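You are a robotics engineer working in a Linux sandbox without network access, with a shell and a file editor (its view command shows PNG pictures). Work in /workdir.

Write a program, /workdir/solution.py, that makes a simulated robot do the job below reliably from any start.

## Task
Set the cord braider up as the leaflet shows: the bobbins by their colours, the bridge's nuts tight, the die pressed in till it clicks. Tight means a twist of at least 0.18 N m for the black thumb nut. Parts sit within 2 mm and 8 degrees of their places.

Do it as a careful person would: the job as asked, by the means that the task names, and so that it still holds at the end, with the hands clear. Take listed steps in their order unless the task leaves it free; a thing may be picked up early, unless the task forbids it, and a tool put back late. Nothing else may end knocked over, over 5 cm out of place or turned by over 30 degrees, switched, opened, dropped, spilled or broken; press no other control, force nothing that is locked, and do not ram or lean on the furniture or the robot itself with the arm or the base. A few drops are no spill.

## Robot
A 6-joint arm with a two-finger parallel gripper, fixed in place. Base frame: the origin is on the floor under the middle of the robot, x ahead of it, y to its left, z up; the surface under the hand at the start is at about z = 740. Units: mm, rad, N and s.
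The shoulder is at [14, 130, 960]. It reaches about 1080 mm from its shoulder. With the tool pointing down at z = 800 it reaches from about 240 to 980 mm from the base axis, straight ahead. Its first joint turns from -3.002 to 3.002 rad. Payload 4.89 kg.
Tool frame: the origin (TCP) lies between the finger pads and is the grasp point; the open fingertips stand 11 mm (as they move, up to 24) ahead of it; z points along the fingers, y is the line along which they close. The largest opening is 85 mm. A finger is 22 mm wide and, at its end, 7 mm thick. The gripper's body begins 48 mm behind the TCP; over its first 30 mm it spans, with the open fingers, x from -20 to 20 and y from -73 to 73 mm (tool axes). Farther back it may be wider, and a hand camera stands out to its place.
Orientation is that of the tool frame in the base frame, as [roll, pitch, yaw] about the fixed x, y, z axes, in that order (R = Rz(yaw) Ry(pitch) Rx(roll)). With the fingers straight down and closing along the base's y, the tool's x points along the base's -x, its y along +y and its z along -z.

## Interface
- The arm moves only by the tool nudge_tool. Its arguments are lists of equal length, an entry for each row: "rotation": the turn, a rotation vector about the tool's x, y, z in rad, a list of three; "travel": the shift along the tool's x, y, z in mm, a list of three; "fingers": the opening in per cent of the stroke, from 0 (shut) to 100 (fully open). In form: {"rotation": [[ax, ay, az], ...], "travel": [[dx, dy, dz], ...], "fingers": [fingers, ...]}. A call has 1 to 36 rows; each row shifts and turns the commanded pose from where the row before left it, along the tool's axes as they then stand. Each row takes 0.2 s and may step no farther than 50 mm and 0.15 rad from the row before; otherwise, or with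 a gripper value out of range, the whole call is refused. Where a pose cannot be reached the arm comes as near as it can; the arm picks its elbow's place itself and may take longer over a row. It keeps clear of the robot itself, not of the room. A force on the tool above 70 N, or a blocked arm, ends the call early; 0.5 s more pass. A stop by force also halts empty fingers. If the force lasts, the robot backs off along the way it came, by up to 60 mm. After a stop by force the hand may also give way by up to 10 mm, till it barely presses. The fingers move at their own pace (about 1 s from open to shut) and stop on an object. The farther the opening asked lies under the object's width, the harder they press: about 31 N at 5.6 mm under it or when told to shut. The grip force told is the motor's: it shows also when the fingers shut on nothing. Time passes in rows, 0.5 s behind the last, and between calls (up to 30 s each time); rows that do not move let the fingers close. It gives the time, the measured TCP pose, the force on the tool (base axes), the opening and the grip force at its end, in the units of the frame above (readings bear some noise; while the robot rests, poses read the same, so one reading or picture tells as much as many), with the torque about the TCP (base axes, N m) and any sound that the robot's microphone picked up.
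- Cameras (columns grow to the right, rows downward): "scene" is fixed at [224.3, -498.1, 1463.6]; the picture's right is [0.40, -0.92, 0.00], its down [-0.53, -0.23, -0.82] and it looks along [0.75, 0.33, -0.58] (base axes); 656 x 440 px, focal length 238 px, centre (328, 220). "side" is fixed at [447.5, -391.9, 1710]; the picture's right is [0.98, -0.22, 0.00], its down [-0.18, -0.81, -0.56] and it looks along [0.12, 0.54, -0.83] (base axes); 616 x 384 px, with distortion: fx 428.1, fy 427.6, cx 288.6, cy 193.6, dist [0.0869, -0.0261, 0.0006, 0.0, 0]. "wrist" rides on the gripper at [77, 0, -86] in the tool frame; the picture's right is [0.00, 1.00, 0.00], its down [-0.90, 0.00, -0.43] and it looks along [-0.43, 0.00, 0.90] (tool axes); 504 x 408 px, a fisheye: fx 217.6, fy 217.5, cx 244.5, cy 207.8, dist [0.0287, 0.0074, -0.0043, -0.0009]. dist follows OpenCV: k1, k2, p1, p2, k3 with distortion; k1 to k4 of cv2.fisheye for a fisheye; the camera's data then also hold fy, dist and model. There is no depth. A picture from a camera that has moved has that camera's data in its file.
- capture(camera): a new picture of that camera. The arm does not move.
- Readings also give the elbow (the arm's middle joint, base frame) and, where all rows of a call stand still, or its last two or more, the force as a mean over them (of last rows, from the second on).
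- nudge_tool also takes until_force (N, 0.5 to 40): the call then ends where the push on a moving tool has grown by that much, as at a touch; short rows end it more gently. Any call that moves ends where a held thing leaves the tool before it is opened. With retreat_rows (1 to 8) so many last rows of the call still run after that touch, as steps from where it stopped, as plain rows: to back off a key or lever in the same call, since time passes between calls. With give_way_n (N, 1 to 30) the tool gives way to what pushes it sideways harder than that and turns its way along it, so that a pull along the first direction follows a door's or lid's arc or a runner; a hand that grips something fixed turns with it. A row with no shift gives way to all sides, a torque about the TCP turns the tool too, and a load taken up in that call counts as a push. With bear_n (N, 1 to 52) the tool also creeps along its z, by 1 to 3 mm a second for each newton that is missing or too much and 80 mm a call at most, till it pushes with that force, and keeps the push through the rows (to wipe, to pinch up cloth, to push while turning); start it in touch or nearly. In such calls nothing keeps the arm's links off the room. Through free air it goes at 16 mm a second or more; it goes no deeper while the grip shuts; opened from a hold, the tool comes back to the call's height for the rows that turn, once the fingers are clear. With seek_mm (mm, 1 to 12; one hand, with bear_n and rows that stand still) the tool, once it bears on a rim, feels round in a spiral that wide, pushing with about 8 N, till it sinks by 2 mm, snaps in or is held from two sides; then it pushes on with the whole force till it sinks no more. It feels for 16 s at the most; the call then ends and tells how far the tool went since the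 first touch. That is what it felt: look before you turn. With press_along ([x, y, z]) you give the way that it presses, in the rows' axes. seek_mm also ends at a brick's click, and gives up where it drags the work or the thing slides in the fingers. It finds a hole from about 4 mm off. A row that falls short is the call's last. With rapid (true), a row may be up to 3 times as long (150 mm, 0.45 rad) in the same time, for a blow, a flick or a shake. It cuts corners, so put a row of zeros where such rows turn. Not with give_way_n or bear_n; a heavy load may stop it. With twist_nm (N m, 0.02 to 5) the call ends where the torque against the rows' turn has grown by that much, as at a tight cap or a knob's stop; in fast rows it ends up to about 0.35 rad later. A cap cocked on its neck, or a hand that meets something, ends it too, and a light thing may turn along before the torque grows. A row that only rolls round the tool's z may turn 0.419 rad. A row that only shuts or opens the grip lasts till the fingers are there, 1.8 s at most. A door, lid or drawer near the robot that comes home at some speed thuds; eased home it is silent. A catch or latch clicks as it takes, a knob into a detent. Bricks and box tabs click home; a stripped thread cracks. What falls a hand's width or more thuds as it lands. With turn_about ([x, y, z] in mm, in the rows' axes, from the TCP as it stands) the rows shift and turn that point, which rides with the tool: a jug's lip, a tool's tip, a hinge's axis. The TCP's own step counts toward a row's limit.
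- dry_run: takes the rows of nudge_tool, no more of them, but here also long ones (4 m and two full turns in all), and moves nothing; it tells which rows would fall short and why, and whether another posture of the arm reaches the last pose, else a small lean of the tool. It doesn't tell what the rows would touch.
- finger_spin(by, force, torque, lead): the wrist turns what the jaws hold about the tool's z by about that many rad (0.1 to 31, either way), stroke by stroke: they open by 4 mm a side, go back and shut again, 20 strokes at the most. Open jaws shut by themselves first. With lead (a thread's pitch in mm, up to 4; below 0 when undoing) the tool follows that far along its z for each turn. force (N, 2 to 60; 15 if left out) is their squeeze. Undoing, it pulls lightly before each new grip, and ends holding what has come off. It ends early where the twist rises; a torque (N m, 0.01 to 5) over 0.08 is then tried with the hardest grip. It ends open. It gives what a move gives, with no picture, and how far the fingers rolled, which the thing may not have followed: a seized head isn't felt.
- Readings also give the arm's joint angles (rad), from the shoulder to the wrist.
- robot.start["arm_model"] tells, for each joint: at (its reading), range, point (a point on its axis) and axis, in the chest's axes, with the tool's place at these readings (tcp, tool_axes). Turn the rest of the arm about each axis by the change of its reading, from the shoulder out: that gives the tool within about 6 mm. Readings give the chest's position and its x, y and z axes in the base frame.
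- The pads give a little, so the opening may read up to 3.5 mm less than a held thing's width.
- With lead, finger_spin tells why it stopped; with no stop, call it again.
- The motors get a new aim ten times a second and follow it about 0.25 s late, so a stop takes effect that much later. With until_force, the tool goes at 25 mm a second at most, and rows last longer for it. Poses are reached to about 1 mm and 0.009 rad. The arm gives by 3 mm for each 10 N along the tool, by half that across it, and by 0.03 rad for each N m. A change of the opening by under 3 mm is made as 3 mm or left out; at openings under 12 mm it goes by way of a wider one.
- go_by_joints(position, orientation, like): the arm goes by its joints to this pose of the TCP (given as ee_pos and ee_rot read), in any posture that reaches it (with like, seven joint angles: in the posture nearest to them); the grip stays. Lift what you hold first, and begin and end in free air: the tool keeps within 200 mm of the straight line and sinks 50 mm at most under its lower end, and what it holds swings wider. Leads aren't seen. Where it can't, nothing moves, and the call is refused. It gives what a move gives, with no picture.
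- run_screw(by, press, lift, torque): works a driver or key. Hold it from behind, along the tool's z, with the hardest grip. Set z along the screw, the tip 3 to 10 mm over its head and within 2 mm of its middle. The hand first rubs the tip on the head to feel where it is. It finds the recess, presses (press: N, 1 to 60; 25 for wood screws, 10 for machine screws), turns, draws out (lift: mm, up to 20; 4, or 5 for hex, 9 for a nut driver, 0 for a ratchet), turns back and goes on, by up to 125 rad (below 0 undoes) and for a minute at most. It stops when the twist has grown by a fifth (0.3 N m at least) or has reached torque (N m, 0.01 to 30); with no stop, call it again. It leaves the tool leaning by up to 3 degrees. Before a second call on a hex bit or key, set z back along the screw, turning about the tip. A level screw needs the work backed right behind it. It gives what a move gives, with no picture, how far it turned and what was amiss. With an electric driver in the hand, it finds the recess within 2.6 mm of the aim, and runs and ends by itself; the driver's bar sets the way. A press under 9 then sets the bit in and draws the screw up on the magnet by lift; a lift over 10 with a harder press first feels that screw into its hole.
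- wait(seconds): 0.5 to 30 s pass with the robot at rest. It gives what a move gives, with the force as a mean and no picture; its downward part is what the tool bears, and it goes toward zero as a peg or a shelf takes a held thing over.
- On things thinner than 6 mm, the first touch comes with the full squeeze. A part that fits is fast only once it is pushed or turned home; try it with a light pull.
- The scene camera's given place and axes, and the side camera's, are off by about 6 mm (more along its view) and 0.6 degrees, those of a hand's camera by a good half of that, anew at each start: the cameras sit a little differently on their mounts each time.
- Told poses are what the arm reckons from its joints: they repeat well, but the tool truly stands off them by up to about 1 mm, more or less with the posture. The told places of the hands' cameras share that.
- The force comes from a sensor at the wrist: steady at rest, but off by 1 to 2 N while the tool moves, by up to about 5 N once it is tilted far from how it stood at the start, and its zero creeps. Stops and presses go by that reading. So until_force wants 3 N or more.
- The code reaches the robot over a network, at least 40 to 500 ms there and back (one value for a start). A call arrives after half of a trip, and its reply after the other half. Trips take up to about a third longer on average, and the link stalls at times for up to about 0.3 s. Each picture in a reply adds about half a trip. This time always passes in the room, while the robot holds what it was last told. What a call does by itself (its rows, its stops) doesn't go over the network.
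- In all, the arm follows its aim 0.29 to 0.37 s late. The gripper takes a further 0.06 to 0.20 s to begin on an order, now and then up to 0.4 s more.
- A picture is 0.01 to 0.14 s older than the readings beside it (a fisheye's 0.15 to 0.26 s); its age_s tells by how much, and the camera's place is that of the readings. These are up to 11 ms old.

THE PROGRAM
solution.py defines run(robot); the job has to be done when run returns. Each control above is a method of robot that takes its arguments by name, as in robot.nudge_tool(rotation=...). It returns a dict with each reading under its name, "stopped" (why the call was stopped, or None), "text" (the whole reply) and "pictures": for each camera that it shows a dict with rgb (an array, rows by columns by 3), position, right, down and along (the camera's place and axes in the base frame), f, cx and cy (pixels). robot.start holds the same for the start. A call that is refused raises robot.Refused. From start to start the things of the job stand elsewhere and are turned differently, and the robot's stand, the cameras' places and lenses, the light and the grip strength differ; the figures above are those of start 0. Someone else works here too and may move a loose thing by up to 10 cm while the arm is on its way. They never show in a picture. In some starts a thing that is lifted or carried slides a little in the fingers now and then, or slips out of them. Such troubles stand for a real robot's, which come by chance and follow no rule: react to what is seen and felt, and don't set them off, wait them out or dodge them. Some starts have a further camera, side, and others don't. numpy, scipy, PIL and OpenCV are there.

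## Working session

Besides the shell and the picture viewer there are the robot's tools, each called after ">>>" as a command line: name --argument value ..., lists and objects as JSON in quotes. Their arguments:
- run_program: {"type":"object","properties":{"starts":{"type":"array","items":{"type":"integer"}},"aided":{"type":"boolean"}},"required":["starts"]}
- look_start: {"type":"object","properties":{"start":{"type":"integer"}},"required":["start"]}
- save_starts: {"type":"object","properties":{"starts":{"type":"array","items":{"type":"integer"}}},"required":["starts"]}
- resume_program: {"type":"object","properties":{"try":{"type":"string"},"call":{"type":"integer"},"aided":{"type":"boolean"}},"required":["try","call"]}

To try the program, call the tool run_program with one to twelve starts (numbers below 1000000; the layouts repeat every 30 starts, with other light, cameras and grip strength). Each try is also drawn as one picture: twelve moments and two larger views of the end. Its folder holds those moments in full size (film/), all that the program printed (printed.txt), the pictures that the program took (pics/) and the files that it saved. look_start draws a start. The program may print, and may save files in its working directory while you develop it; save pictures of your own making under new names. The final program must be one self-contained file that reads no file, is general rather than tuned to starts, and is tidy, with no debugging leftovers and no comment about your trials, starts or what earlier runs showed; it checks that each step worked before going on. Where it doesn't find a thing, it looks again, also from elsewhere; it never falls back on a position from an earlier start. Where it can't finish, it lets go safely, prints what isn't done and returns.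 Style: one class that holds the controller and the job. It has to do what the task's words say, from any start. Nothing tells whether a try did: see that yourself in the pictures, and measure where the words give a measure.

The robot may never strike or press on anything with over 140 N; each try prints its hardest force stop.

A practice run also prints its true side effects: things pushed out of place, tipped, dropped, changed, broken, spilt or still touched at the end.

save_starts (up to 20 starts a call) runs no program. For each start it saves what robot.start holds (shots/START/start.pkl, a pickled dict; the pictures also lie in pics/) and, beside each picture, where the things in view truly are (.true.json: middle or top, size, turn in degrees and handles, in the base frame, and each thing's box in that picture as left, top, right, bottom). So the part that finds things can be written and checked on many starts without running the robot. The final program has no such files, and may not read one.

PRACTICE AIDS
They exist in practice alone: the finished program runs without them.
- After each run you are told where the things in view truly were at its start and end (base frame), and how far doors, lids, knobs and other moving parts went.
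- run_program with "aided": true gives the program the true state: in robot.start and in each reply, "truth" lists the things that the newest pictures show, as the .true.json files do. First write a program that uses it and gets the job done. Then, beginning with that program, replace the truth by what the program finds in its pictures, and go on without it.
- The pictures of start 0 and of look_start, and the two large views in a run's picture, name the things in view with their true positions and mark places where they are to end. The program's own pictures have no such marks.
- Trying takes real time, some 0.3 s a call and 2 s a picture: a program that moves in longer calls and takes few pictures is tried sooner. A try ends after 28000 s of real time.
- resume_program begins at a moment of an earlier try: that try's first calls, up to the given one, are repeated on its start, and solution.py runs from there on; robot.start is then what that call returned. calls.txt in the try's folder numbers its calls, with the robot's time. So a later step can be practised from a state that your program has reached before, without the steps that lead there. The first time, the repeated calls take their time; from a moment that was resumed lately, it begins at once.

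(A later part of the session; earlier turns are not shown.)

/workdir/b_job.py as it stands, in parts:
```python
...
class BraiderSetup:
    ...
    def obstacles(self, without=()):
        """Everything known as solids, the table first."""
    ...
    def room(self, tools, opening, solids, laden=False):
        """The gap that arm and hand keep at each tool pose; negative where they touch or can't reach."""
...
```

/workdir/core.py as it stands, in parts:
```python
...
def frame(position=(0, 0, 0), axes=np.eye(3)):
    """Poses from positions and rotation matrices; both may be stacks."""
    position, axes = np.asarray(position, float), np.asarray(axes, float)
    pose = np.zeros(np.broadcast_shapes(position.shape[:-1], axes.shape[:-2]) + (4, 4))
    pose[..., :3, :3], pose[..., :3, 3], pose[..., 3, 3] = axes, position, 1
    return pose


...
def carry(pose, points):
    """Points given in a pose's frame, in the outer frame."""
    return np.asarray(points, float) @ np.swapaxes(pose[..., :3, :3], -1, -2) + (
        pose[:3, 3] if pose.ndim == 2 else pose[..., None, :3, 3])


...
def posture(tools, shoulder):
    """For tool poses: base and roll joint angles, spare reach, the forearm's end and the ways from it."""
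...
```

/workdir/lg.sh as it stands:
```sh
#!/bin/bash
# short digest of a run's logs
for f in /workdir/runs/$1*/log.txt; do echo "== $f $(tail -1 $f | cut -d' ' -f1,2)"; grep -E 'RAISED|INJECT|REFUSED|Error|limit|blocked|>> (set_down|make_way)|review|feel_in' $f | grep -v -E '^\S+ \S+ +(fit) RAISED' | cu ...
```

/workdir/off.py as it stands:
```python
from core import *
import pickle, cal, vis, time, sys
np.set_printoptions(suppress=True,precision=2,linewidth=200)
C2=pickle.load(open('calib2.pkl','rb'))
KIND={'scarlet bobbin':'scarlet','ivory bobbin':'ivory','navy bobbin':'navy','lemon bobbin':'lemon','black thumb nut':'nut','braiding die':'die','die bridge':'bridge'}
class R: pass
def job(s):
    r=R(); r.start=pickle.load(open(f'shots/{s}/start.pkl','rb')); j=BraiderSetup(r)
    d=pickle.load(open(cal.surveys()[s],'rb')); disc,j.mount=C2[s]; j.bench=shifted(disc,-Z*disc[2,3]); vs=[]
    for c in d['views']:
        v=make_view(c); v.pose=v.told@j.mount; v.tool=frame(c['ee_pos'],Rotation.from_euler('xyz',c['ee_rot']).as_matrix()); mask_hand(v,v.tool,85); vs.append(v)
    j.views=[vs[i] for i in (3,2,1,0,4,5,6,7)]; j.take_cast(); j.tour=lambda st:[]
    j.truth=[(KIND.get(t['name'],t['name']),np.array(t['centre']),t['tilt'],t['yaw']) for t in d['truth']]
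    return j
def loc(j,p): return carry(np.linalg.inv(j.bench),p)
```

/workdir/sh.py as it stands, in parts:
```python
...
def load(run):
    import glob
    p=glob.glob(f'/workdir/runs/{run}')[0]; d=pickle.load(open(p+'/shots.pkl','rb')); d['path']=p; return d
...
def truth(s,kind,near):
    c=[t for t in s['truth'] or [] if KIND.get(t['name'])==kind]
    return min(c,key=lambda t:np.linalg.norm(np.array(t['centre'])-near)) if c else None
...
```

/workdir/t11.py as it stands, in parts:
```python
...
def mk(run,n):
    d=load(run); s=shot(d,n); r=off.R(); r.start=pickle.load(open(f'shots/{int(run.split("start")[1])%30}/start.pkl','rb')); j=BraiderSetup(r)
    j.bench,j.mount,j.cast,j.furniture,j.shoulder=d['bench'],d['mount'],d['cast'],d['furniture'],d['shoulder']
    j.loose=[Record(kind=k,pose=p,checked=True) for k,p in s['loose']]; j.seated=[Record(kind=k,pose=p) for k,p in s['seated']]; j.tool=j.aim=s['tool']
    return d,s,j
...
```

>>> run_program --starts '[8,28,22,19,12,27,24,4]' --aided true

```text
start 8: the program ran to its end; ended at 972 s after 357 calls; force stops 0; side effects: none; picture: runs/022_start8/film.png
truly, at the start (base frame, mm): scarlet bobbin middle [733.0, 383.0, 776.0], turned -90.0 degrees; ivory bobbin middle [566.0, 433.0, 768.0], turned -27.0 degrees; navy bobbin middle [1006.0, 479.0, 768.0], turned 96.0 degrees; lemon bobbin middle [806.0, 326.0, 768.0], turned -94.0 degrees; ivory bobbin middle [883.0, 327.0, 768.0], turned -144.0 degrees; scarlet bobbin middle [813.0, 433.0, 776.0], turned 120.0 degrees; lemon bobbin middle [833.0, 506.0, 768.0], turned -12.0 degrees; navy bobbin middle [616.0, 247.0, 768.0], turned -64.0 degrees; die bridge middle [747.0, -26.0, 762.0], turned 5.0 degrees; black thumb nut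 middle [606.0, -118.0, 750.0], turned 38.0 degrees; black thumb nut middle [736.0, -98.0, 755.0], turned 170.0 degrees; braiding die middle [841.0, -110.0, 749.0], turned -177.0 degrees
truly, at the end (base frame, mm): scarlet bobbin middle [700.0, 203.0, 820.0], turned -90.0 degrees; ivory bobbin middle [836.0, 146.0, 820.0], turned -43.0 degrees; navy bobbin middle [740.0, 107.0, 820.0], turned 87.0 degrees; lemon bobbin middle [796.0, 243.0, 820.0], turned -95.0 degrees; ivory bobbin middle [739.0, 244.0, 820.0], turned -144.0 degrees; scarlet bobbin middle [796.0, 107.0, 820.0], turned 95.0 degrees; lemon bobbin middle [700.0, 146.0, 820.0], turned -15.0 degrees; navy bobbin middle [836.0, 203.0, 820.0], turned -65.0 degrees; die bridge middle [767.0, 174.0, 894.0], turned 90.0 degrees; black thumb nut middle [768.0, 295.0, 905.0], turned 10.0 degrees; black thumb nut middle [768.0, 55.0, 905.0], turned 136.0 degrees; braiding die middle [767.0, 174.0, 900.0], turned -176.0 degrees; bobbin board middle [765.0, 415.0, 751.0], turned -90.0 degrees; braider leaflet middle [1036.0, 104.0, 873.0], turned -91.0 degrees; bridge board middle [749.0, -53.0, 749.0], turned -85.0 degrees
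The braider is set up.
calls 357 time 971.6

start 28: the program ran to its end; ended at 796 s after 449 calls; force stops 0; side effects: none; picture: runs/022_start28/film.png
truly, at the start (base frame, mm): scarlet bobbin middle [671.0, 247.0, 768.0], turned -124.0 degrees; ivory bobbin middle [601.0, 433.0, 768.0], turned -49.0 degrees; navy bobbin middle [1051.0, 364.0, 768.0], turned -166.0 degrees; lemon bobbin middle [859.0, 326.0, 768.0], turned -75.0 degrees; ivory bobbin middle [928.0, 338.0, 771.0], turned -135.0 degrees; scarlet bobbin middle [989.0, 479.0, 768.0], turned 20.0 degrees; lemon bobbin middle [764.0, 441.0, 776.0], turned 124.0 degrees; navy bobbin middle [612.0, 278.0, 768.0], turned 90.0 degrees; die bridge middle [818.0, -18.0, 762.0], turned 0.0 degrees; black thumb nut middle [697.0, -104.0, 749.0], turned 93.0 degrees; black thumb nut middle [828.0, -118.0, 747.0], turned 140.0 degrees; braiding die middle [900.0, -107.0, 749.0], turned -40.0 degrees; brass bush middle [703.0, -205.0, 754.0], turned -90.0 degrees; bridge board middle [818.0, -45.0, 749.0], turned -90.0 degrees
truly, at the end (base frame, mm): scarlet bobbin middle [749.0, 204.0, 820.0], turned -124.0 degrees; ivory bobbin middle [789.0, 244.0, 820.0], turned -44.0 degrees; navy bobbin middle [1081.0, 453.0, 768.0], turned -166.0 degrees; lemon bobbin middle [859.0, 326.0, 768.0], turned -75.0 degrees; ivory bobbin middle [886.0, 146.0, 820.0], turned -134.0 degrees; scarlet bobbin middle [846.0, 107.0, 820.0], turned 15.0 degrees; lemon bobbin middle [764.0, 441.0, 776.0], turned 124.0 degrees; navy bobbin middle [887.0, 203.0, 820.0], turned 65.0 degrees; die bridge middle [818.0, -18.0, 762.0], turned 0.0 degrees; black thumb nut middle [697.0, -104.0, 749.0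], turned 93.0 degrees; black thumb nut middle [828.0, -118.0, 747.0], turned 140.0 degrees; braiding die middle [900.0, -107.0, 749.0], turned -40.0 degrees; bridge board middle [818.0, -45.0, 749.0], turned -90.0 degrees; pinion spindle middle [813.0, -205.0, 775.0], turned -90.0 degrees; brass bush middle [703.0, -205.0, 754.0], turned -90.0 degrees; pinion spindle middle [813.0, -260.0, 775.0], turned -90.0 degrees
Trying again: the navy part is not in the fingers
Trying again: the hand has no room at the navy part
Trying again: the hand has no room at the navy part
Trying again: the hand has no room at the navy part
Trying again: the hand has no room at the navy part
Trying again: the hand has no room at the navy part
Trying again: the hand has no room at the navy part
Trying again: the hand has no room at the navy part
Trying again: the hand has no room at the navy part
Trying again: the hand has no room at the navy part
Trying again: the hand has no room at the navy part
Trying again: the hand has no room at the navy part
Trying again: the hand has no room at the navy part
Trying again: the hand has no room at the navy part
Trying again: the hand has no room at the navy part
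Trying again: the hand has no room at the navy part
Trying again: the hand has no room at the navy part
Stopped: the navy part could not be fitted. Not fitted: navy, lemon, lemon, bridge, nut, nut, die.
calls 449 time 796.0

start 22: the program ran to its end; ended at 1052 s after 400 calls; force stops 0; side effects: none; picture: runs/022_start22/film.png
truly, at the start (base frame, mm): scarlet bobbin middle [354.0, 754.0, 776.0], turned -45.0 degrees; ivory bobbin middle [288.0, 752.0, 776.0], turned 44.0 degrees; navy bobbin middle [368.0, 972.0, 768.0], turned -94.0 degrees; lemon bobbin middle [400.0, 800.0, 776.0], turned -45.0 degrees; ivory bobbin middle [474.0, 858.0, 776.0], turned 92.0 degrees; scarlet bobbin middle [380.0, 858.0, 776.0], turned -122.0 degrees; lemon bobbin middle [247.0, 814.0, 768.0], turned 64.0 degrees; navy bobbin middle [267.0, 543.0, 768.0], turned 50.0 degrees; die bridge middle [662.0, 492.0, 762.0], turned 51.0 degrees; black thumb nut middle [646.0, 337.0, 749.0], turned -63.0 degrees; black thumb nut middle [758.0, 418.0, 747.0], turned 33.0 degrees; braiding die middle [803.0, 518.0, 750.0], turned -113.0 degrees
truly, at the end (base frame, mm): scarlet bobbin middle [457.0, 603.0, 820.0], turned -45.0 degrees; ivory bobbin middle [594.0, 659.0, 820.0], turned 44.0 degrees; navy bobbin middle [554.0, 563.0, 820.0], turned -94.0 degrees; lemon bobbin middle [497.0, 700.0, 820.0], turned -75.0 degrees; ivory bobbin middle [457.0, 660.0, 820.0], turned 107.0 degrees; scarlet bobbin middle [594.0, 603.0, 820.0], turned -126.0 degrees; lemon bobbin middle [497.0, 563.0, 820.0], turned 60.0 degrees; navy bobbin middle [553.0, 699.0, 820.0], turned 45.0 degrees; die bridge middle [526.0, 631.0, 894.0], turned 135.0 degrees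; black thumb nut middle [441.0, 716.0, 905.0], turned -96.0 degrees; black thumb nut middle [610.0, 547.0, 905.0], turned 4.0 degrees; braiding die middle [526.0, 631.0, 900.0], turned -107.0 degrees; bobbin board middle [354.0, 799.0, 751.0], turned -45.0 degrees; braider leaflet middle [710.0, 816.0, 873.0], turned -45.0 degrees; bridge board middle [683.0, 475.0, 749.0], turned -39.0 degrees
The braider is set up.
calls 400 time 1051.6

start 19: the program ran to its end; ended at 1328 s after 691 calls; force stops 0; side effects: pressed on br machine with the arm or base; picture: runs/022_start19/film.png
truly, at the start (base frame, mm): scarlet bobbin middle [816.0, 249.0, 755.0], turned 3.0 degrees; ivory bobbin middle [742.0, 381.0, 776.0], turned -175.0 degrees; navy bobbin middle [1013.0, 369.0, 768.0], turned -57.0 degrees; lemon bobbin middle [960.0, 248.0, 755.0], turned -43.0 degrees; ivory bobbin middle [980.0, 311.0, 755.0], turned -92.0 degrees; scarlet bobbin middle [846.0, 368.0, 776.0], turned -92.0 degrees; lemon bobbin middle [796.0, 418.0, 766.0], turned 171.0 degrees; navy bobbin middle [751.0, 228.0, 770.0], turned 164.0 degrees; die bridge middle [818.0, -118.0, 762.0], turned 0.0 degrees; black thumb nut middle [597.0, -172.0, 747.0], turned 141.0 degrees; black thumb nut middle [818.0, -241.0, 747.0], turned 5.0 degrees; braiding die middle [902.0, -228.0, 749.0], turned -127.0 degrees
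truly, at the end (base frame, mm): scarlet bobbin middle [846.0, 6.0, 820.0], turned 135.0 degrees; ivory bobbin middle [789.0, 143.0, 820.0], turned -171.0 degrees; navy bobbin middle [1013.0, 369.0, 768.0], turned -57.0 degrees; lemon bobbin middle [960.0, 248.0, 755.0], turned -43.0 degrees; ivory bobbin middle [980.0, 311.0, 755.0], turned -92.0 degrees; scarlet bobbin middle [750.0, 103.0, 820.0], turned -92.0 degrees; lemon bobbin middle [796.0, 418.0, 766.0], turned 171.0 degrees; navy bobbin middle [751.0, 228.0, 770.0], turned 164.0 degrees; die bridge middle [818.0, -118.0, 762.0], turned 0.0 degrees; black thumb nut middle [597.0, -172.0, 747.0], turned 141.0 degrees; black thumb nut middle [818.0, -241.0, 747.0], turned 5.0 degrees; braiding die middle [902.0, -228.0, 749.0], turned -127.0 degrees; bobbin board middle [813.0, 337.0, 751.0], turned -92.0 degrees; braider leaflet middle [1082.0, 57.0, 873.0], turned -92.0 degrees
Trying again: the hand met something over the ivory part
Trying again: the hand met something over the ivory part
Trying again: the hand met something over the ivory part
Trying again: the hand met something over the ivory part
Trying again: the hand met something over the ivory part
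Trying again: the hand met something over the ivory part
Trying again: the hand met something over the ivory part
Trying again: the hand met something over the ivory part
Trying again: the hand met something over the ivory part
Trying again: the hand met something over the ivory part
Trying again: the hand met something over the ivory part
Trying again: the hand met something over the ivory part
Trying again: the hand met something over the ivory part
Trying again: the hand met something over the ivory part
Trying again: the hand met something over the ivory part
Trying again: the hand met something over the ivory part
Stopped: the ivory part could not be fitted. Not fitted: ivory, navy, navy, lemon, lemon, bridge, nut, nut, die.
calls 691 time 1327.8

start 12: the program ran to its end; ended at 1021 s after 404 calls; force stops 0; side effects: none; picture: runs/022_start12/film.png
truly, at the start (base frame, mm): scarlet bobbin middle [237.0, 691.0, 776.0], turned -140.0 degrees; ivory bobbin middle [85.0, 593.0, 768.0], turned 180.0 degrees; navy bobbin middle [262.0, 843.0, 776.0], turned 96.0 degrees; lemon bobbin middle [319.0, 718.0, 771.0], turned -136.0 degrees; ivory bobbin middle [404.0, 798.0, 755.0], turned 71.0 degrees; scarlet bobbin middle [191.0, 836.0, 755.0], turned 48.0 degrees; lemon bobbin middle [108.0, 770.0, 768.0], turned 88.0 degrees; navy bobbin middle [186.0, 436.0, 768.0], turned 28.0 degrees; die bridge middle [556.0, 460.0, 762.0], turned 45.0 degrees; black thumb nut middle [448.0, 315.0, 747.0], turned -76.0 degrees; black thumb nut middle [549.0, 355.0, 755.0], turned -105.0 degrees; braiding die middle [671.0, 451.0, 750.0], turned 74.0 degrees
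truly, at the end (base frame, mm): scarlet bobbin middle [351.0, 568.0, 820.0], turned -139.0 degrees; ivory bobbin middle [351.0, 625.0, 820.0], turned 155.0 degrees; navy bobbin middle [448.0, 664.0, 820.0], turned 127.0 degrees; lemon bobbin middle [391.0, 528.0, 820.0], turned -9.0 degrees; ivory bobbin middle [488.0, 624.0, 820.0], turned -8.0 degrees; scarlet bobbin middle [488.0, 568.0, 820.0], turned -64.0 degrees; lemon bobbin middle [391.0, 664.0, 820.0], turned 123.0 degrees; navy bobbin middle [448.0, 527.0, 820.0], turned 27.0 degrees; die bridge middle [419.0, 596.0, 894.0], turned 135.0 degrees; black thumb nut middle [334.0, 681.0, 905.0], turned -90.0 degrees; black thumb nut middle [504.0, 511.0, 905.0], turned -122.0 degrees; braiding die middle [419.0, 596.0, 900.0], turned 84.0 degrees; bobbin board middle [248.0, 764.0, 751.0], turned -45.0 degrees; braider leaflet middle [594.0, 796.0, 873.0], turned -42.0 degrees; bridge board middle [575.0, 441.0, 749.0], turned -45.0 degrees
The braider is set up.
calls 404 time 1021.0

start 27: the program ran to its end; ended at 911 s after 350 calls; force stops 0; side effects: none; picture: runs/022_start27/film.png
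truly, at the start (base frame, mm): scarlet bobbin middle [141.0, 754.0, 776.0], turned -45.0 degrees; ivory bobbin middle [-2.0, 782.0, 755.0], turned 74.0 degrees; navy bobbin middle [245.0, 939.0, 755.0], turned -37.0 degrees; lemon bobbin middle [199.0, 779.0, 776.0], turned -86.0 degrees; ivory bobbin middle [351.0, 776.0, 768.0], turned -29.0 degrees; scarlet bobbin middle [142.0, 865.0, 776.0], turned -22.0 degrees; lemon bobbin middle [52.0, 820.0, 768.0], turned -156.0 degrees; navy bobbin middle [48.0, 636.0, 768.0], turned 49.0 degrees; die bridge middle [450.0, 495.0, 762.0], turned 45.0 degrees; black thumb nut middle [258.0, 279.0, 747.0], turned -50.0 degrees; black thumb nut middle [521.0, 398.0, 747.0], turned -142.0 degrees; braiding die middle [558.0, 428.0, 749.0], turned -65.0 degrees; bridge board middle [469.0, 476.0, 749.0], turned -45.0 degrees; pinion spindle middle [578.0, 359.0, 775.0], turned -45.0 degrees; brass bush middle [501.0, 281.0, 754.0], turned -45.0 degrees
truly, at the end (base frame, mm): scarlet bobbin middle [245.0, 603.0, 820.0], turned -50.0 degrees; ivory bobbin middle [382.0, 660.0, 820.0], turned -110.0 degrees; navy bobbin middle [342.0, 563.0, 820.0], turned -65.0 degrees; lemon bobbin middle [285.0, 700.0, 820.0], turned -96.0 degrees; ivory bobbin middle [245.0, 660.0, 820.0], turned -24.0 degrees; scarlet bobbin middle [382.0, 603.0, 820.0], turned -22.0 degrees; lemon bobbin middle [285.0, 563.0, 820.0], turned -141.0 degrees; navy bobbin middle [341.0, 700.0, 820.0], turned 34.0 degrees; die bridge middle [313.0, 631.0, 894.0], turned 135.0 degrees; black thumb nut middle [228.0, 716.0, 905.0], turned -76.0 degrees; black thumb nut middle [398.0, 547.0, 905.0], turned -180.0 degrees; braiding die middle [313.0,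 631.0, 900.0], turned -65.0 degrees; bobbin board middle [142.0, 799.0, 751.0], turned -45.0 degrees; braider leaflet middle [510.0, 816.0, 873.0], turned -46.0 degrees; bridge board middle [469.0, 476.0, 749.0], turned -45.0 degrees
The braider is set up.
calls 350 time 910.6

start 24: the program ran to its end; ended at 845 s after 293 calls; force stops 0; side effects: none; picture: runs/022_start24/film.png
truly, at the start (base frame, mm): scarlet bobbin middle [258.0, 608.0, 768.0], turned 25.0 degrees; ivory bobbin middle [27.0, 717.0, 768.0], turned -86.0 degrees; navy bobbin middle [238.0, 952.0, 776.0], turned -10.0 degrees; lemon bobbin middle [232.0, 874.0, 776.0], turned 98.0 degrees; ivory bobbin middle [318.0, 929.0, 776.0], turned 170.0 degrees; scarlet bobbin middle [192.0, 914.0, 776.0], turned 43.0 degrees; lemon bobbin middle [144.0, 871.0, 776.0], turned 120.0 degrees; navy bobbin middle [224.0, 678.0, 768.0], turned 137.0 degrees; die bridge middle [520.0, 566.0, 762.0], turned 45.0 degrees; black thumb nut middle [458.0, 350.0, 747.0], turned -124.0 degrees; black thumb nut middle [594.0, 492.0, 747.0], turned -178.0 degrees; braiding die middle [668.0, 541.0, 749.0], turned -29.0 degrees; brass bush middle [571.0, 352.0, 754.0], turned -45.0 degrees
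truly, at the end (base frame, mm): scarlet bobbin middle [316.0, 673.0, 820.0], turned 25.0 degrees; ivory bobbin middle [452.0, 730.0, 820.0], turned -75.0 degrees; navy bobbin middle [412.0, 633.0, 820.0], turned -19.0 degrees; lemon bobbin middle [356.0, 770.0, 820.0], turned 99.0 degrees; ivory bobbin middle [316.0, 731.0, 820.0], turned 169.0 degrees; scarlet bobbin middle [453.0, 674.0, 820.0], turned 28.0 degrees; lemon bobbin middle [356.0, 634.0, 820.0], turned 105.0 degrees; navy bobbin middle [412.0, 770.0, 820.0], turned 142.0 degrees; die bridge middle [384.0, 702.0, 894.0], turned 135.0 degrees; black thumb nut middle [299.0, 787.0, 905.0], turned -146.0 degrees; black thumb nut middle [469.0, 617.0, 905.0], turned 154.0 degrees; braiding die middle [384.0, 702.0, 900.0], turned -29.0 degrees; bobbin board middle [212.0, 870.0, 751.0], turned -45.0 degrees; braider leaflet middle [564.0, 907.0, 873.0], turned -45.0 degrees; bridge board middle [540.0, 547.0, 749.0], turned -45.0 degrees
The braider is set up.
calls 293 time 844.7

start 4: the program ran to its end; ended at 835 s after 303 calls; force stops 0; side effects: none; picture: runs/022_start4/film.png
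truly, at the start (base frame, mm): scarlet bobbin middle [216.0, 691.0, 776.0], turned -127.0 degrees; ivory bobbin middle [90.0, 586.0, 768.0], turned -61.0 degrees; navy bobbin middle [229.0, 808.0, 776.0], turned 136.0 degrees; lemon bobbin middle [237.0, 627.0, 768.0], turned -119.0 degrees; ivory bobbin middle [300.0, 787.0, 776.0], turned 97.0 degrees; scarlet bobbin middle [181.0, 780.0, 776.0], turned -41.0 degrees; lemon bobbin middle [169.0, 713.0, 776.0], turned 45.0 degrees; navy bobbin middle [179.0, 521.0, 768.0], turned 171.0 degrees; die bridge middle [510.0, 435.0, 762.0], turned 46.0 degrees; black thumb nut middle [480.0, 324.0, 755.0], turned -44.0 degrees; black thumb nut middle [569.0, 328.0, 747.0], turned 58.0 degrees; braiding die middle [699.0, 430.0, 749.0], turned -109.0 degrees; pinion spindle middle [649.0, 288.0, 775.0], turned -45.0 degrees; brass bush middle [571.0, 211.0, 754.0], turned -45.0 degrees; pinion spindle middle [688.0, 250.0, 775.0], turned -45.0 degrees; brass bush middle [610.0, 172.0, 754.0], turned -45.0 degrees
truly, at the end (base frame, mm): scarlet bobbin middle [316.0, 533.0, 820.0], turned -132.0 degrees; ivory bobbin middle [452.0, 589.0, 820.0], turned -85.0 degrees; navy bobbin middle [412.0, 493.0, 820.0], turned 141.0 degrees; lemon bobbin middle [356.0, 630.0, 820.0], turned -114.0 degrees; ivory bobbin middle [316.0, 589.0, 820.0], turned 63.0 degrees; scarlet bobbin middle [452.0, 533.0, 820.0], turned -66.0 degrees; lemon bobbin middle [356.0, 493.0, 820.0], turned 40.0 degrees; navy bobbin middle [413.0, 629.0, 820.0], turned 176.0 degrees; die bridge middle [384.0, 561.0, 894.0], turned 135.0 degrees; black thumb nut middle [469.0, 476.0, 905.0], turned -119.0 degrees; black thumb nut middle [299.0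, 646.0, 905.0], turned 34.0 degrees; braiding die middle [384.0, 561.0, 900.0], turned -99.0 degrees; bobbin board middle [184.0, 735.0, 751.0], turned -41.0 degrees; braider leaflet middle [605.0, 724.0, 873.0], turned -46.0 degrees; bridge board middle [529.0, 416.0, 749.0], turned -44.0 degrees
The braider is set up.
calls 303 time 835.2
```

```bash
cd /workdir; ./lg.sh 022 | awk '!/no room|met something/ || c++<4'; echo; grep -v '     \. ' runs/022_start28/log.txt | grep -m1 -B14 -A8 'no room' | cut -c1-200; echo;  grep -m1 -B8 -A2 'met some' runs/022_start19/log.txt | cut -c1-330
```

```text
== /workdir/runs/022_start12/log.txt [404 1021s]
[62 108s]   >> set_down (90.00)
[87 149s]   >> set_down (0.00)
[165 305s]   feel_in -> 0.23   cpu0
[258 473s]   review 8 8 ['scarlet0.76', 'scarlet0.78', 'ivory0.69', 'ivory0.68', 'navy0.72', 'navy0.71', 'lemon0.81', 'lemon0.77']
[302 547s]   feel_in -> 1.28   cpu0
[359 952s]   >> set_down (0.00)
[404 1021s]   review 12 12 ['scarlet0.75', 'scarlet0.74', 'ivory0.68', 'ivory0.67', 'navy0.67', 'navy0.70', 'lemon0.69', 'lemon0.77', 'bridge0.55', 'n
== /workdir/runs/022_start19/log.txt [691 1328s]
[40 97s]   feel_in -> -3.56   cpu0
[63 135s]   >> set_down (90.00)
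[88 174s]   >> set_down (0.00)
[135 255s]   feel_in -> -0.86   cpu0
[155 286s]      . nudge_ 1 47.674418604651166 {'until_force': 6} pos [931.3 312.9 778.5] F [ 0.9  0.6 -0.1] Tz -0.04 w 40.2 q6 0.237 stopped in row 1:
[155 286s]   pick RAISED the hand met something over the ivory part 
[191 357s]      . nudge_ 1 47.674418604651166 {'until_force': 6} pos [931.5 311.8 779.7] F [ 0.9  0.6 -0.5] Tz -0.04 w 40.9 q6 0.237 stopped in row 1:
[191 357s]   pick RAISED the hand met something over the ivory part 
[227 428s]      . nudge_ 1 47.674418604651166 {'until_force': 6} pos [929.8 309.8 784.4] F [0.2 0.1 0.4] Tz 0.01 w 40.2 q6 0.22 stopped in row 1: the 
[227 428s]   pick RAISED the hand met something over the ivory part 
[263 500s]      . nudge_ 1 47.674418604651166 {'until_force': 6} pos [929.5 311.1 781.8] F [ 0.3  0.7 -0.4] Tz -0.04 w 40.9 q6 0.223 stopped in row 1:
[263 500s]   pick RAISED the hand met something over the ivory part 
[299 569s]      . nudge_ 1 47.674418604651166 {'until_force': 6} pos [929.7 309.5 781. ] F [ 0.7  0.4 -0.8] Tz -0.03 w 40.2 q6 0.218 stopped in row 1:
[335 637s]      . nudge_ 1 47.674418604651166 {'until_force': 6} pos [929.4 310.2 781.7] F [ 0.5  0.7 -0.1] Tz -0.04 w 40.9 q6 0.225 stopped in row 1:
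[371 707s]      . nudge_ 1 47.674418604651166 {'until_force': 6} pos [929.5 310.9 782.6] F [0.  0.2 0. ] Tz -0.01 w 40.2 q6 0.223 stopped in row 1: th
[407 776s]      . nudge_ 1 47.674418604651166 {'until_force': 6} pos [928.9 310.4 783.6] F [0.2 0.4 0.2] Tz -0.03 w 40.9 q6 0.222 stopped in row 1: th
[443 846s]      . nudge_ 1 47.674418604651166 {'until_force': 6} pos [932.8 311.7 778.9] F [-0.2  0.  -0.5] Tz 0.0 w 41.3 q6 0.239 stopped in row 1: t
[479 917s]      . nudge_ 1 47.674418604651166 {'until_force': 6} pos [933.7 310.9 776.7] F [0.2 0.5 0.4] Tz -0.03 w 40.2 q6 0.23 stopped in row 1: the
[515 987s]      . nudge_ 1 47.674418604651166 {'until_force': 6} pos [931.3 310.8 777. ] F [0.6 0.3 0.1] Tz -0.01 w 40.9 q6 0.23 stopped in row 1: the
[551 1056s]      . nudge_ 1 47.674418604651166 {'until_force': 6} pos [927.8 310.7 782.8] F [-0.2  0.4  1. ] Tz -0.03 w 40.9 q6 0.229 stopped in row 1
[586 1123s]      . nudge_ 1 47.674418604651166 {'until_force': 6} pos [928.9 311.5 793.7] F [-0.1 -0.1  0.3] Tz 0.02 w 39.9 q6 0.255 stopped in row 1:
[621 1190s]      . nudge_ 1 47.674418604651166 {'until_force': 6} pos [929.3 311.5 793.2] F [0.2 1.2 0. ] Tz -0.06 w 40.2 q6 0.239 stopped in row 1: t
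[655 1256s]      . nudge_ 1 47.674418604651166 {'until_force': 6} pos [932.6 310.7 780.1] F [-0.3  0.8  0.1] Tz -0.06 w 41.3 q6 0.223 stopped in row 1
[690 1325s]      . nudge_ 1 47.674418604651166 {'until_force': 6} pos [934.  310.  772.7] F [-0.4  0.4  0.1] Tz -0.01 w 41.3 q6 0.215 stopped in row 1
== /workdir/runs/022_start22/log.txt [400 1052s]
[118 211s]   >> set_down (0.00)
[196 350s]   review 8 8 ['scarlet0.80', 'scarlet0.80', 'ivory0.74', 'ivory0.69', 'navy0.77', 'navy0.75', 'lemon0.84', 'lemon0.79']
[241 447s]   feel_in -> -0.37   cpu0
[268 658s]   >> set_down (0.00)
[324 919s]   >> set_down (0.00)
[355 980s]   feel_in -> 3.26   cpu0
[356 981s]   >> set_down (0.00)
[400 1052s]   review 12 12 ['scarlet0.79', 'scarlet0.77', 'ivory0.73', 'ivory0.67', 'navy0.72', 'navy0.72', 'lemon0.72', 'lemon0.79', 'bridge0.57', 'n
== /workdir/runs/022_start24/log.txt [293 845s]
[173 301s]   review 8 8 ['scarlet0.78', 'scarlet0.77', 'ivory0.71', 'ivory0.67', 'navy0.75', 'navy0.71', 'lemon0.84', 'lemon0.75']
[278 824s]   feel_in -> 2.38   cpu0
[293 845s]   review 12 12 ['scarlet0.76', 'scarlet0.73', 'ivory0.71', 'ivory0.66', 'navy0.70', 'navy0.69', 'lemon0.74', 'lemon0.74', 'bridge0.56', 'nu
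== /workdir/runs/022_start27/log.txt [350 911s]
[74 136s]   feel_in -> -0.23   cpu0
[141 248s]   >> set_down (90.00)
[171 304s]   feel_in -> 0.84   cpu0
[219 376s]   review 8 8 ['scarlet0.77', 'scarlet0.78', 'ivory0.70', 'ivory0.67', 'navy0.77', 'navy0.72', 'lemon0.82', 'lemon0.75']
[350 911s]   review 12 12 ['scarlet0.76', 'scarlet0.74', 'ivory0.70', 'ivory0.67', 'navy0.73', 'navy0.71', 'lemon0.70', 'lemon0.75', 'bridge0.57', 'nu
== /workdir/runs/022_start28/log.txt [449 796s]
[53 93s]   >> set_down (0.00)
[140 246s]   pick RAISED the navy part is not in the fingers 
[178 311s]   >> make_way ({kind=navy pose=[265.  276.9 768. ]T0})
[197 339s]   >> make_way ({kind=navy pose=[265.1 276.8 768. ]T0})
[215 371s]   >> make_way ({kind=navy pose=[265.5 276.8 768. ]T0})
[233 403s]   >> make_way ({kind=navy pose=[264.2 276.6 768.7]T0})
[251 435s]   >> make_way ({kind=navy pose=[264.8 276.8 768. ]T0})
[269 468s]   >> make_way ({kind=navy pose=[264.8 276.5 768. ]T0})
[287 501s]   >> make_way ({kind=navy pose=[264.4 276.8 768.1]T0})
[305 535s]   >> make_way ({kind=navy pose=[264.4 276.4 768.5]T0})
[323 570s]   >> make_way ({kind=navy pose=[264.9 276.9 768. ]T0})
[341 603s]   >> make_way ({kind=navy pose=[264.6 276.5 768. ]T0})
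[359 635s]   >> make_way ({kind=navy pose=[264.8 276.5 768.3]T0})
[377 667s]   >> make_way ({kind=navy pose=[264.1 276.6 768.5]T0})
[395 699s]   >> make_way ({kind=navy pose=[264.6 276.5 768.4]T0})
[413 731s]   >> make_way ({kind=navy pose=[264.7 277.  768. ]T0})
[431 763s]   >> make_way ({kind=navy pose=[264.7 276.7 768. ]T0})
[449 796s]   >> make_way ({kind=navy pose=[264.9 276.8 768. ]T0})
== /workdir/runs/022_start4/log.txt [303 835s]
[40 78s]   feel_in -> 0.70   cpu0
[172 294s]   review 8 8 ['scarlet0.81', 'scarlet0.81', 'ivory0.74', 'ivory0.67', 'navy0.79', 'navy0.74', 'lemon0.86', 'lemon0.81']
[255 598s]   feel_in -> -0.67   cpu0
[303 835s]   review 12 12 ['scarlet0.81', 'scarlet0.79', 'ivory0.73', 'ivory0.67', 'navy0.75', 'navy0.74', 'lemon0.76', 'lemon0.82', 'bridge0.61', 'nu
== /workdir/runs/022_start8/log.txt [357 972s]
[56 120s]   feel_in -> 2.24   cpu0
[174 323s]   review 8 8 ['scarlet0.78', 'scarlet0.79', 'ivory0.73', 'ivory0.67', 'navy0.78', 'navy0.75', 'lemon0.83', 'lemon0.76']
[225 412s]   feel_in -> 2.50   cpu0
[251 621s]   >> set_down (0.00)
[306 886s]   >> set_down (0.00)
[336 941s]   feel_in -> 1.83   cpu0
[357 972s]   review 12 12 ['scarlet0.77', 'scarlet0.78', 'ivory0.72', 'ivory0.67', 'navy0.73', 'navy0.72', 'lemon0.73', 'lemon0.76', 'bridge0.60', 'nu

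[160 274s]   look_round -> None   cpu7
[160 274s]   plan_grasp -> {pose=[-206.3  103.3  768. ]T0 tool=[-206.3  103.3  793.4]T180 lift=50 width=30 tilt=0.00 seats=True} ERR[-0.64  0.79  0.  ] T0/0  cpu0
[164 288s]      sees navy True 0.69 [-0.23 -0.07 -0.09] ERR[-0.87  0.73 -0.09] T0/0
[169 297s]   pick -> None   cpu0
[172 301s]    check_grip -> False ERR[-0.17  0.19 -0.59] T0/0  cpu0
[173 303s]   hover -> [ 68.4  28.3 820. ]T0   cpu0
[174 307s]   lower -> -0.69   cpu0
[178 311s]      sees navy True 0.66 [ 0.09 -0.26  0.1 ] ERR[-0.95  0.36  0.1 ] T0/0
[178 311s]  fit -> None   cpu8
[178 311s]  >> fit (navy, [-28.3 -68.4 820. ]T0)
[178 311s]   plan_grasp -> None   cpu0
[178 311s]   >> make_way ({kind=navy pose=[265.  276.9 768. ]T0})
[178 311s]    plan_grasp -> None   cpu0
[178 311s]    plan_push -> None   cpu0
[178 311s]   make_way RAISED the hand has no room at the navy part 
[178 311s]   recover -> None   cpu0
[197 339s]    take_stock -> None N=12
      {kind=navy pose=[265.1 276.8 768. ]T0} 0.83 ERR[ 1.91 -1.07  0.  ] T0/0 
      {kind=lemon pose=[-53.6 266.3 775.5]T0} 0.80 ERR[ 0.21  0.64 -0.47] T0/0 
      {kind=lemon pose=[ 41.2 150.8 768. ]T0} 0.78 ERR[-0.12  0.1   0.03] T0/0 
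      {kind=bridge pose=[  -0.2 -192.8  762. ]T0} 0.00 ERR[-0.78  0.54  0.  ] T0/0 
      {kind=nut pose=[-121.2 -278.9  749.1]T22} 0.80 ERR[-0.82  0.52  0.09] T22/15 
      {kind=nut pose=[   9.7 -292.7  747. ]T0} 0.80 ERR[-0.98  0.68  0.  ] T0/0 

[147 272s]      . nudge_ 19 100.0  pos [963.7 300.7 820.3] F [0.  0.6 0.5] Tz -0.01 w 85.0 q6 2.787   
[149 272s]   inspect -> None {kind=ivory pose=[162.4 236.8 755.2]T90}ERR[1.25 0.54 0.19] T90/90  cpu2
[149 272s]   plan_grasp -> {pose=[162.4 236.8 755.2]T90 tool=[129.9 238.3 769.2]T143 lift=50 width=30 tilt=0.00 seats=True} ERR[1.25 0.54 0.19] T90/90  cpu0
[150 276s]      . nudge_ 1 47.674418604651166  pos [963.7 300.7 820.3] F [0.  0.8 0.4] Tz -0.02 w 40.2 q6 2.786   
[151 281s]      . nudge_ 22 47.674418604651166  pos [909.9 315.9 821.5] F [1.1 0.2 0.6] Tz -0.01 w 40.2 q6 0.25   
[153 282s]      sees ivory True 0.56 [-0.49  0.34 -1.08] ERR[ 0.76  0.88 -0.89] T90/90
[154 283s]      . nudge_ 1 47.674418604651166  pos [929.4 314.7 793.2] F [-0.2  0.2  0.4] Tz -0.01 w 40.2 q6 0.241   
[155 286s]      . nudge_ 1 47.674418604651166 {'until_force': 6} pos [931.3 312.9 778.5] F [ 0.9  0.6 -0.1] Tz -0.04 w 40.2 q6 0.237 stopped in row 1: the arm was blocked (forearm on something outside); the commanded pose is now the measured one  
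[155 286s]   pick RAISED the hand met something over the ivory part 
[156 288s]      . nudge_ 2 47.674418604651166 {'until_force': 15} pos [904.6 314.3 814.2] F [ 0.5  0.3 -0.1] Tz -0.02 w 40.2 q6 0.246   
[156 288s]   recover -> None   cpu0
```

```bash
cd /workdir && grep -m1 -B9 -A2 'not in the fingers' runs/022_start28/log.txt | cut -c1-250; grep -B12 -A3 -m1 '>> set_down' runs/022_start28/log.txt | cut -c1-200; cat > t12.py <<'E'
from t11 import *
d=load('022_start28'); last=None
for s in d['shots']:
    t=truth(s,'navy',np.array((1060,400,768)))
    if t and t['centre']!=last and t['centre'][0]>1000: print(s['n'],t['centre'],t['tilt'],t['yaw']); last=t['centre']
d,s,j=mk('022_start19',153)
L=lambda p:carry(np.linalg.inv(j.bench),p)
for p in ((929.4,314.7,793.2),(931.3,312.9,778.5),(929.8,309.8,784.4),(934.,310.,772.7),carry(j.bench,(129.9,238.3,769.2))):
    t=frame(p,s['tool'][:3,:3]); a=posture(t[None],j.shoulder); print(j.room(t[None],41.,j.obstacles(j.loose)),'end',L(a.end[0]),end=' ')
    for st in ((0,-120,912),(0,120,912)): print('stud side,off,across,back,under',a.ways[0]@(carry(j.bench,st)-a.end[0]),end=' ')
    print()
E
OMP_NUM_THREADS=1 python t12.py
```

```text
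[132 233s]  >> fit (navy, [ 68.4  28.3 820. ]T0)
[132 233s]   plan_grasp -> {pose=[232.9 189.6 768.2]T0 tool=[217.5 181.2 806.9]T144 lift=50 width=30 tilt=0.00 seats=False} ERR[-0.41  0.76  0.2 ] T0/0  cpu1
[133 235s]      . nudge_ 1 48.83720930232558  pos [886.8 137.6 909.5] F [-1.1  0.9 -0.3] Tz -0.03 w 40.4 q6 -1.607   
[134 238s]      . nudge_ 13 48.83720930232558  pos [1005.3  332.4  860.1] F [-1.7  0.7  0.1] Tz -0.09 w 40.4 q6 -0.175   
[136 239s]      sees navy True 0.83 [-0.27 -0.41 -0.61] ERR[-0.68  0.35 -0.41] T0/0
[137 241s]      . nudge_ 1 48.83720930232558  pos [1019.9  344.7  832.5] F [-1.8  0.6 -0.4] Tz -0.09 w 40.4 q6 -0.178   
[138 242s]      . nudge_ 1 48.83720930232558  pos [1019.8  344.7  832.1] F [-1.6  0.4 -0.3] Tz -0.07 w 40.4 q6 -0.175   
[139 244s]      . nudge_ 1 48.83720930232558 {'until_force': 6} pos [1034.9  356.3  806.1] F [-1.7  0.4  0.1] Tz -0.06 w 40.4 q6 -0.166   
[140 246s]      . nudge_ 1 0.0  pos [1034.9  356.3  806.3] F [-1.8  0.3  0.3] Tz -0.06 w 0.0 q6 -0.166   
[140 246s]   pick RAISED the navy part is not in the fingers 
[141 248s]      . nudge_ 2 48.83720930232558 {'until_force': 15} pos [1013.2  340.5  841.5] F [-1.4  1.1 -0.3] Tz -0.12 w 42.0 q6 -0.178   
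[141 248s]   recover -> None   cpu0
[44 76s]  fit -> None   cpu1
[44 76s]  >> fit (scarlet, [ 28.3 -68.4 820. ]T0)
[44 76s]   plan_grasp -> {pose=[171.  304.2 768.1]T0 tool=[157.8 296.6 808.5]T150 lift=20 width=30 tilt=0.00 seats=False} ERR[-0.22  0.47  0.15] T0/0  cpu0
[45 80s]      . nudge_ 15 47.674418604651166  pos [947.1 455.7 865.2] F [-1.2  0.6  0.6] Tz -0.02 w 41.2 q6 -0.182   
[47 81s]      sees scarlet True 0.80 [-0.31 -0.15 -0.4 ] ERR[-0.53  0.32 -0.25] T0/0
[48 83s]      . nudge_ 1 47.674418604651166  pos [961.2 463.7 835.4] F [-1.3  0.2 -0.3] Tz 0.0 w 41.2 q6 -0.182   
[49 84s]      . nudge_ 1 47.674418604651166  pos [961.4 463.5 836.4] F [-1.5  0.7  0. ] Tz -0.06 w 41.2 q6 -0.18   
[50 86s]      . nudge_ 1 47.674418604651166 {'until_force': 6} pos [975.4 471.  808.3] F [-1.   0.4  0. ] Tz -0.02 w 41.2 q6 -0.176   
[51 88s]      . nudge_ 1 0.0  pos [975.5 470.9 808.5] F [-1.   0.4  0.3] Tz -0.03 w 30.0 q6 -0.176   
[52 89s]      . nudge_ 1 0.0 {'until_force': 20} pos [975.5 471.3 828.3] F [-1.5  0.8 -0.7] Tz -0.08 w 30.0 q6 -0.176   
[53 93s]      . nudge_ 2 0.0 {'until_force': 20} pos [947.1 454.7 884.2] F [-1.2  0.4 -0.5] Tz -0.03 w 30.0 q6 -0.183   
[53 93s]   pick -> None   cpu0
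[53 93s]   >> set_down (0.00)
[55 94s]    check_grip -> False ERR[-0.38 -0.37 -0.53] T0/0  cpu0
[56 99s]      . nudge_ 19 0.0  pos [584.3 168.2 837.3] F [-1.4  0.1  0. ] Tz 0.0 w 30.0 q6 -0.524   
[57 102s]      . nudge_ 2 0.0 {'until_force': 3} pos [584.8 167.7 808.4] F [-1.   0.1  1.6] Tz 0.0 w 30.0 q6 -0.524 stopped in row 2: the force on the tool changed by as much as was asked; the command
3 [1051.0, 364.0, 768.0] 0 -166.0
145 [1081.0, 453.0, 768.0] 0 -166.0
[19.73] end [-81.31  96.15 926.73] stud side,off,across,back,under [-229.51  -12.02  -27.02  -29.44   -2.77] stud side,off,across,back,under [  3.11 -59.7  -61.83 -77.66 -36.84] 
[5.56] end [-79.81  94.49 912.  ] stud side,off,across,back,under [-227.46  -20.38  -14.89  -20.37  -14.9 ] stud side,off,across,back,under [  5.33 -67.51 -49.34 -67.5  -49.36] 
[11.46] end [-81.79  91.55 917.86] stud side,off,across,back,under [-225.    -19.65  -21.64  -26.58  -12.15] stud side,off,across,back,under [  7.99 -66.13 -55.64 -73.09 -46.12] 
[-0.24] end [-77.74  91.8  906.15] stud side,off,across,back,under [-224.24  -23.53   -9.97  -16.55  -19.46] stud side,off,across,back,under [  8.8  -69.81 -43.83 -62.72 -53.48] 
[4.26] end [-63.07  94.94 902.64] stud side,off,across,back,under [-223.77  -13.62    1.63   -3.01  -13.38] stud side,off,across,back,under [  9.31 -59.78 -32.15 -50.27 -45.6 ] 
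```

```bash
cd /workdir && cat > solution.py <<'E'
import numpy as np
def run(robot):
    r=robot.start
    print(r['ee_pos'],r['ee_rot'],r['joint angles'],r['elbow'])
    for i in range(8):
        r=robot.nudge_tool(rotation=[[0,0,0]],travel=[[0,0,4]],fingers=[47.7],until_force=6)
        print(i,r['ee_pos'],r['ee_rot'],r['joint angles'],r['elbow'],r['stopped'])
        if r['stopped']: break
    robot.capture(camera='scene')
    try: robot.capture(camera='side')
    except Exception as e: print(e)
E
python -c "
import pickle; s=pickle.load(open('shots/19/start.pkl','rb')); print(s['arm_model'],s['joint angles'],s['chest position'],s['ee_pos'])" | cut -c1-1500
```

```text
{'at': [0.67981, -0.15481, 0.0, 1.93574, 1.78128, 1.57097, 0.68015], 'range': [[-2.96706, 2.96706], [-1.65806, 1.95477], [0.0, 0.0], [0.03491, 2.86234], [-1.15192, 4.76475], [-2.96706, 2.96706], [-3.05433, 3.05433]], 'point': [[60.0, 0.0, 0.0], [-26.8, 107.3, 0.0], [-26.8, 107.3, 0.0], [4.6, -35.7, 419.9], [302.8, 205.3, 338.1], [223.0, 304.0, 338.1], [300.8, 366.9, 238.1]], 'axis': [[0.0, 0.0, 1.0], [-0.6286, 0.7777, 0.0], [0.0, 0.0, 0.0], [-0.6286, 0.7777, 0.0], [0.6286, -0.7777, 0.0], [-0.7777, -0.6286, -0.0003], [0.0003, 0.0001, -1.0]], 'slides': [False, False, False, False, False, False, False], 'tcp': [300.8, 366.9, 96.1], 'tool_axes': [[-1.0, 0.0004, -0.0003], [0.0004, 1.0, 0.0001], [0.0003, 0.0001, -1.0]]} [0.679, -0.155, 0.0, 1.936, 1.782, 1.571, 0.681] [-0.1, 0.0, 960.0] [300.6, 367.0, 1056.0]
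```

>>> resume_program --try "022_start19" --call 154

```text
start 19: the program ran to its end; ended at 290 s after 9 calls; force stops 0; side effects: none; picture: runs/023_start19/film.png
truly, at the start (base frame, mm): scarlet bobbin middle [816.0, 249.0, 755.0], turned 3.0 degrees; ivory bobbin middle [742.0, 381.0, 776.0], turned -175.0 degrees; navy bobbin middle [1013.0, 369.0, 768.0], turned -57.0 degrees; lemon bobbin middle [960.0, 248.0, 755.0], turned -43.0 degrees; ivory bobbin middle [980.0, 311.0, 755.0], turned -92.0 degrees; scarlet bobbin middle [846.0, 368.0, 776.0], turned -92.0 degrees; lemon bobbin middle [796.0, 418.0, 766.0], turned 171.0 degrees; navy bobbin middle [751.0, 228.0, 770.0], turned 164.0 degrees; die bridge middle [818.0, -118.0, 762.0], turned 0.0 degrees; black thumb nut middle [597.0, -172.0, 747.0], turned 141.0 degrees; black thumb nut middle [818.0, -241.0, 747.0], turned 5.0 degrees; braiding die middle [902.0, -228.0, 749.0], turned -127.0 degrees
truly, at the end (base frame, mm): scarlet bobbin middle [846.0, 6.0, 820.0], turned 135.0 degrees; ivory bobbin middle [789.0, 143.0, 820.0], turned -171.0 degrees; navy bobbin middle [1013.0, 369.0, 768.0], turned -57.0 degrees; lemon bobbin middle [960.0, 248.0, 755.0], turned -43.0 degrees; ivory bobbin middle [980.0, 311.0, 755.0], turned -92.0 degrees; scarlet bobbin middle [750.0, 103.0, 820.0], turned -92.0 degrees; lemon bobbin middle [796.0, 418.0, 766.0], turned 171.0 degrees; navy bobbin middle [751.0, 228.0, 770.0], turned 164.0 degrees; die bridge middle [818.0, -118.0, 762.0], turned 0.0 degrees; black thumb nut middle [597.0, -172.0, 747.0], turned 141.0 degrees; black thumb nut middle [818.0, -241.0, 747.0], turned 5.0 degrees; braiding die middle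 [902.0, -228.0, 749.0], turned -127.0 degrees; bobbin board middle [813.0, 337.0, 751.0], turned -92.0 degrees; braider leaflet middle [1082.0, 57.0, 873.0], turned -92.0 degrees
[929.5, 314.8, 793.3] [-3.138, 0.644, 3.092] [0.25, 1.1, 0.0, 1.08, 2.801, 1.751, 0.241] [424.9, 100.2, 1153.2]
0 [931.8, 314.8, 790.5] [-3.14, 0.646, 3.093] [0.248, 1.108, 0.0, 1.072, 2.805, 1.751, 0.239] [427.0, 99.8, 1150.0] None
1 [933.8, 314.5, 787.3] [-3.14, 0.646, 3.093] [0.248, 1.117, 0.0, 1.061, 2.803, 1.751, 0.239] [428.9, 100.0, 1146.0] None
2 [936.2, 314.4, 783.7] [-3.14, 0.646, 3.093] [0.246, 1.127, 0.0, 1.049, 2.801, 1.749, 0.239] [431.1, 101.0, 1141.9] None
3 [938.4, 314.3, 781.0] [-3.14, 0.646, 3.093] [0.246, 1.138, 0.0, 1.038, 2.8, 1.749, 0.237] [432.0, 101.1, 1138.9] None
4 [940.7, 314.0, 778.1] [-3.14, 0.646, 3.093] [0.244, 1.147, 0.0, 1.028, 2.798, 1.749, 0.237] [434.0, 101.0, 1135.0] None
5 [942.2, 313.8, 777.1] [-3.14, 0.649, 3.093] [0.244, 1.155, 0.0, 1.016, 2.798, 1.747, 0.236] [436.2, 100.8, 1131.0] None
6 [932.3, 311.9, 777.7] [-3.14, 0.648, 3.093] [0.244, 1.127, 0.0, 1.072, 2.824, 1.747, 0.236] [431.1, 100.0, 1142.1] stopped in row 1: the arm was blocked (forearm on something outside); the commanded pose is now the measured one
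```

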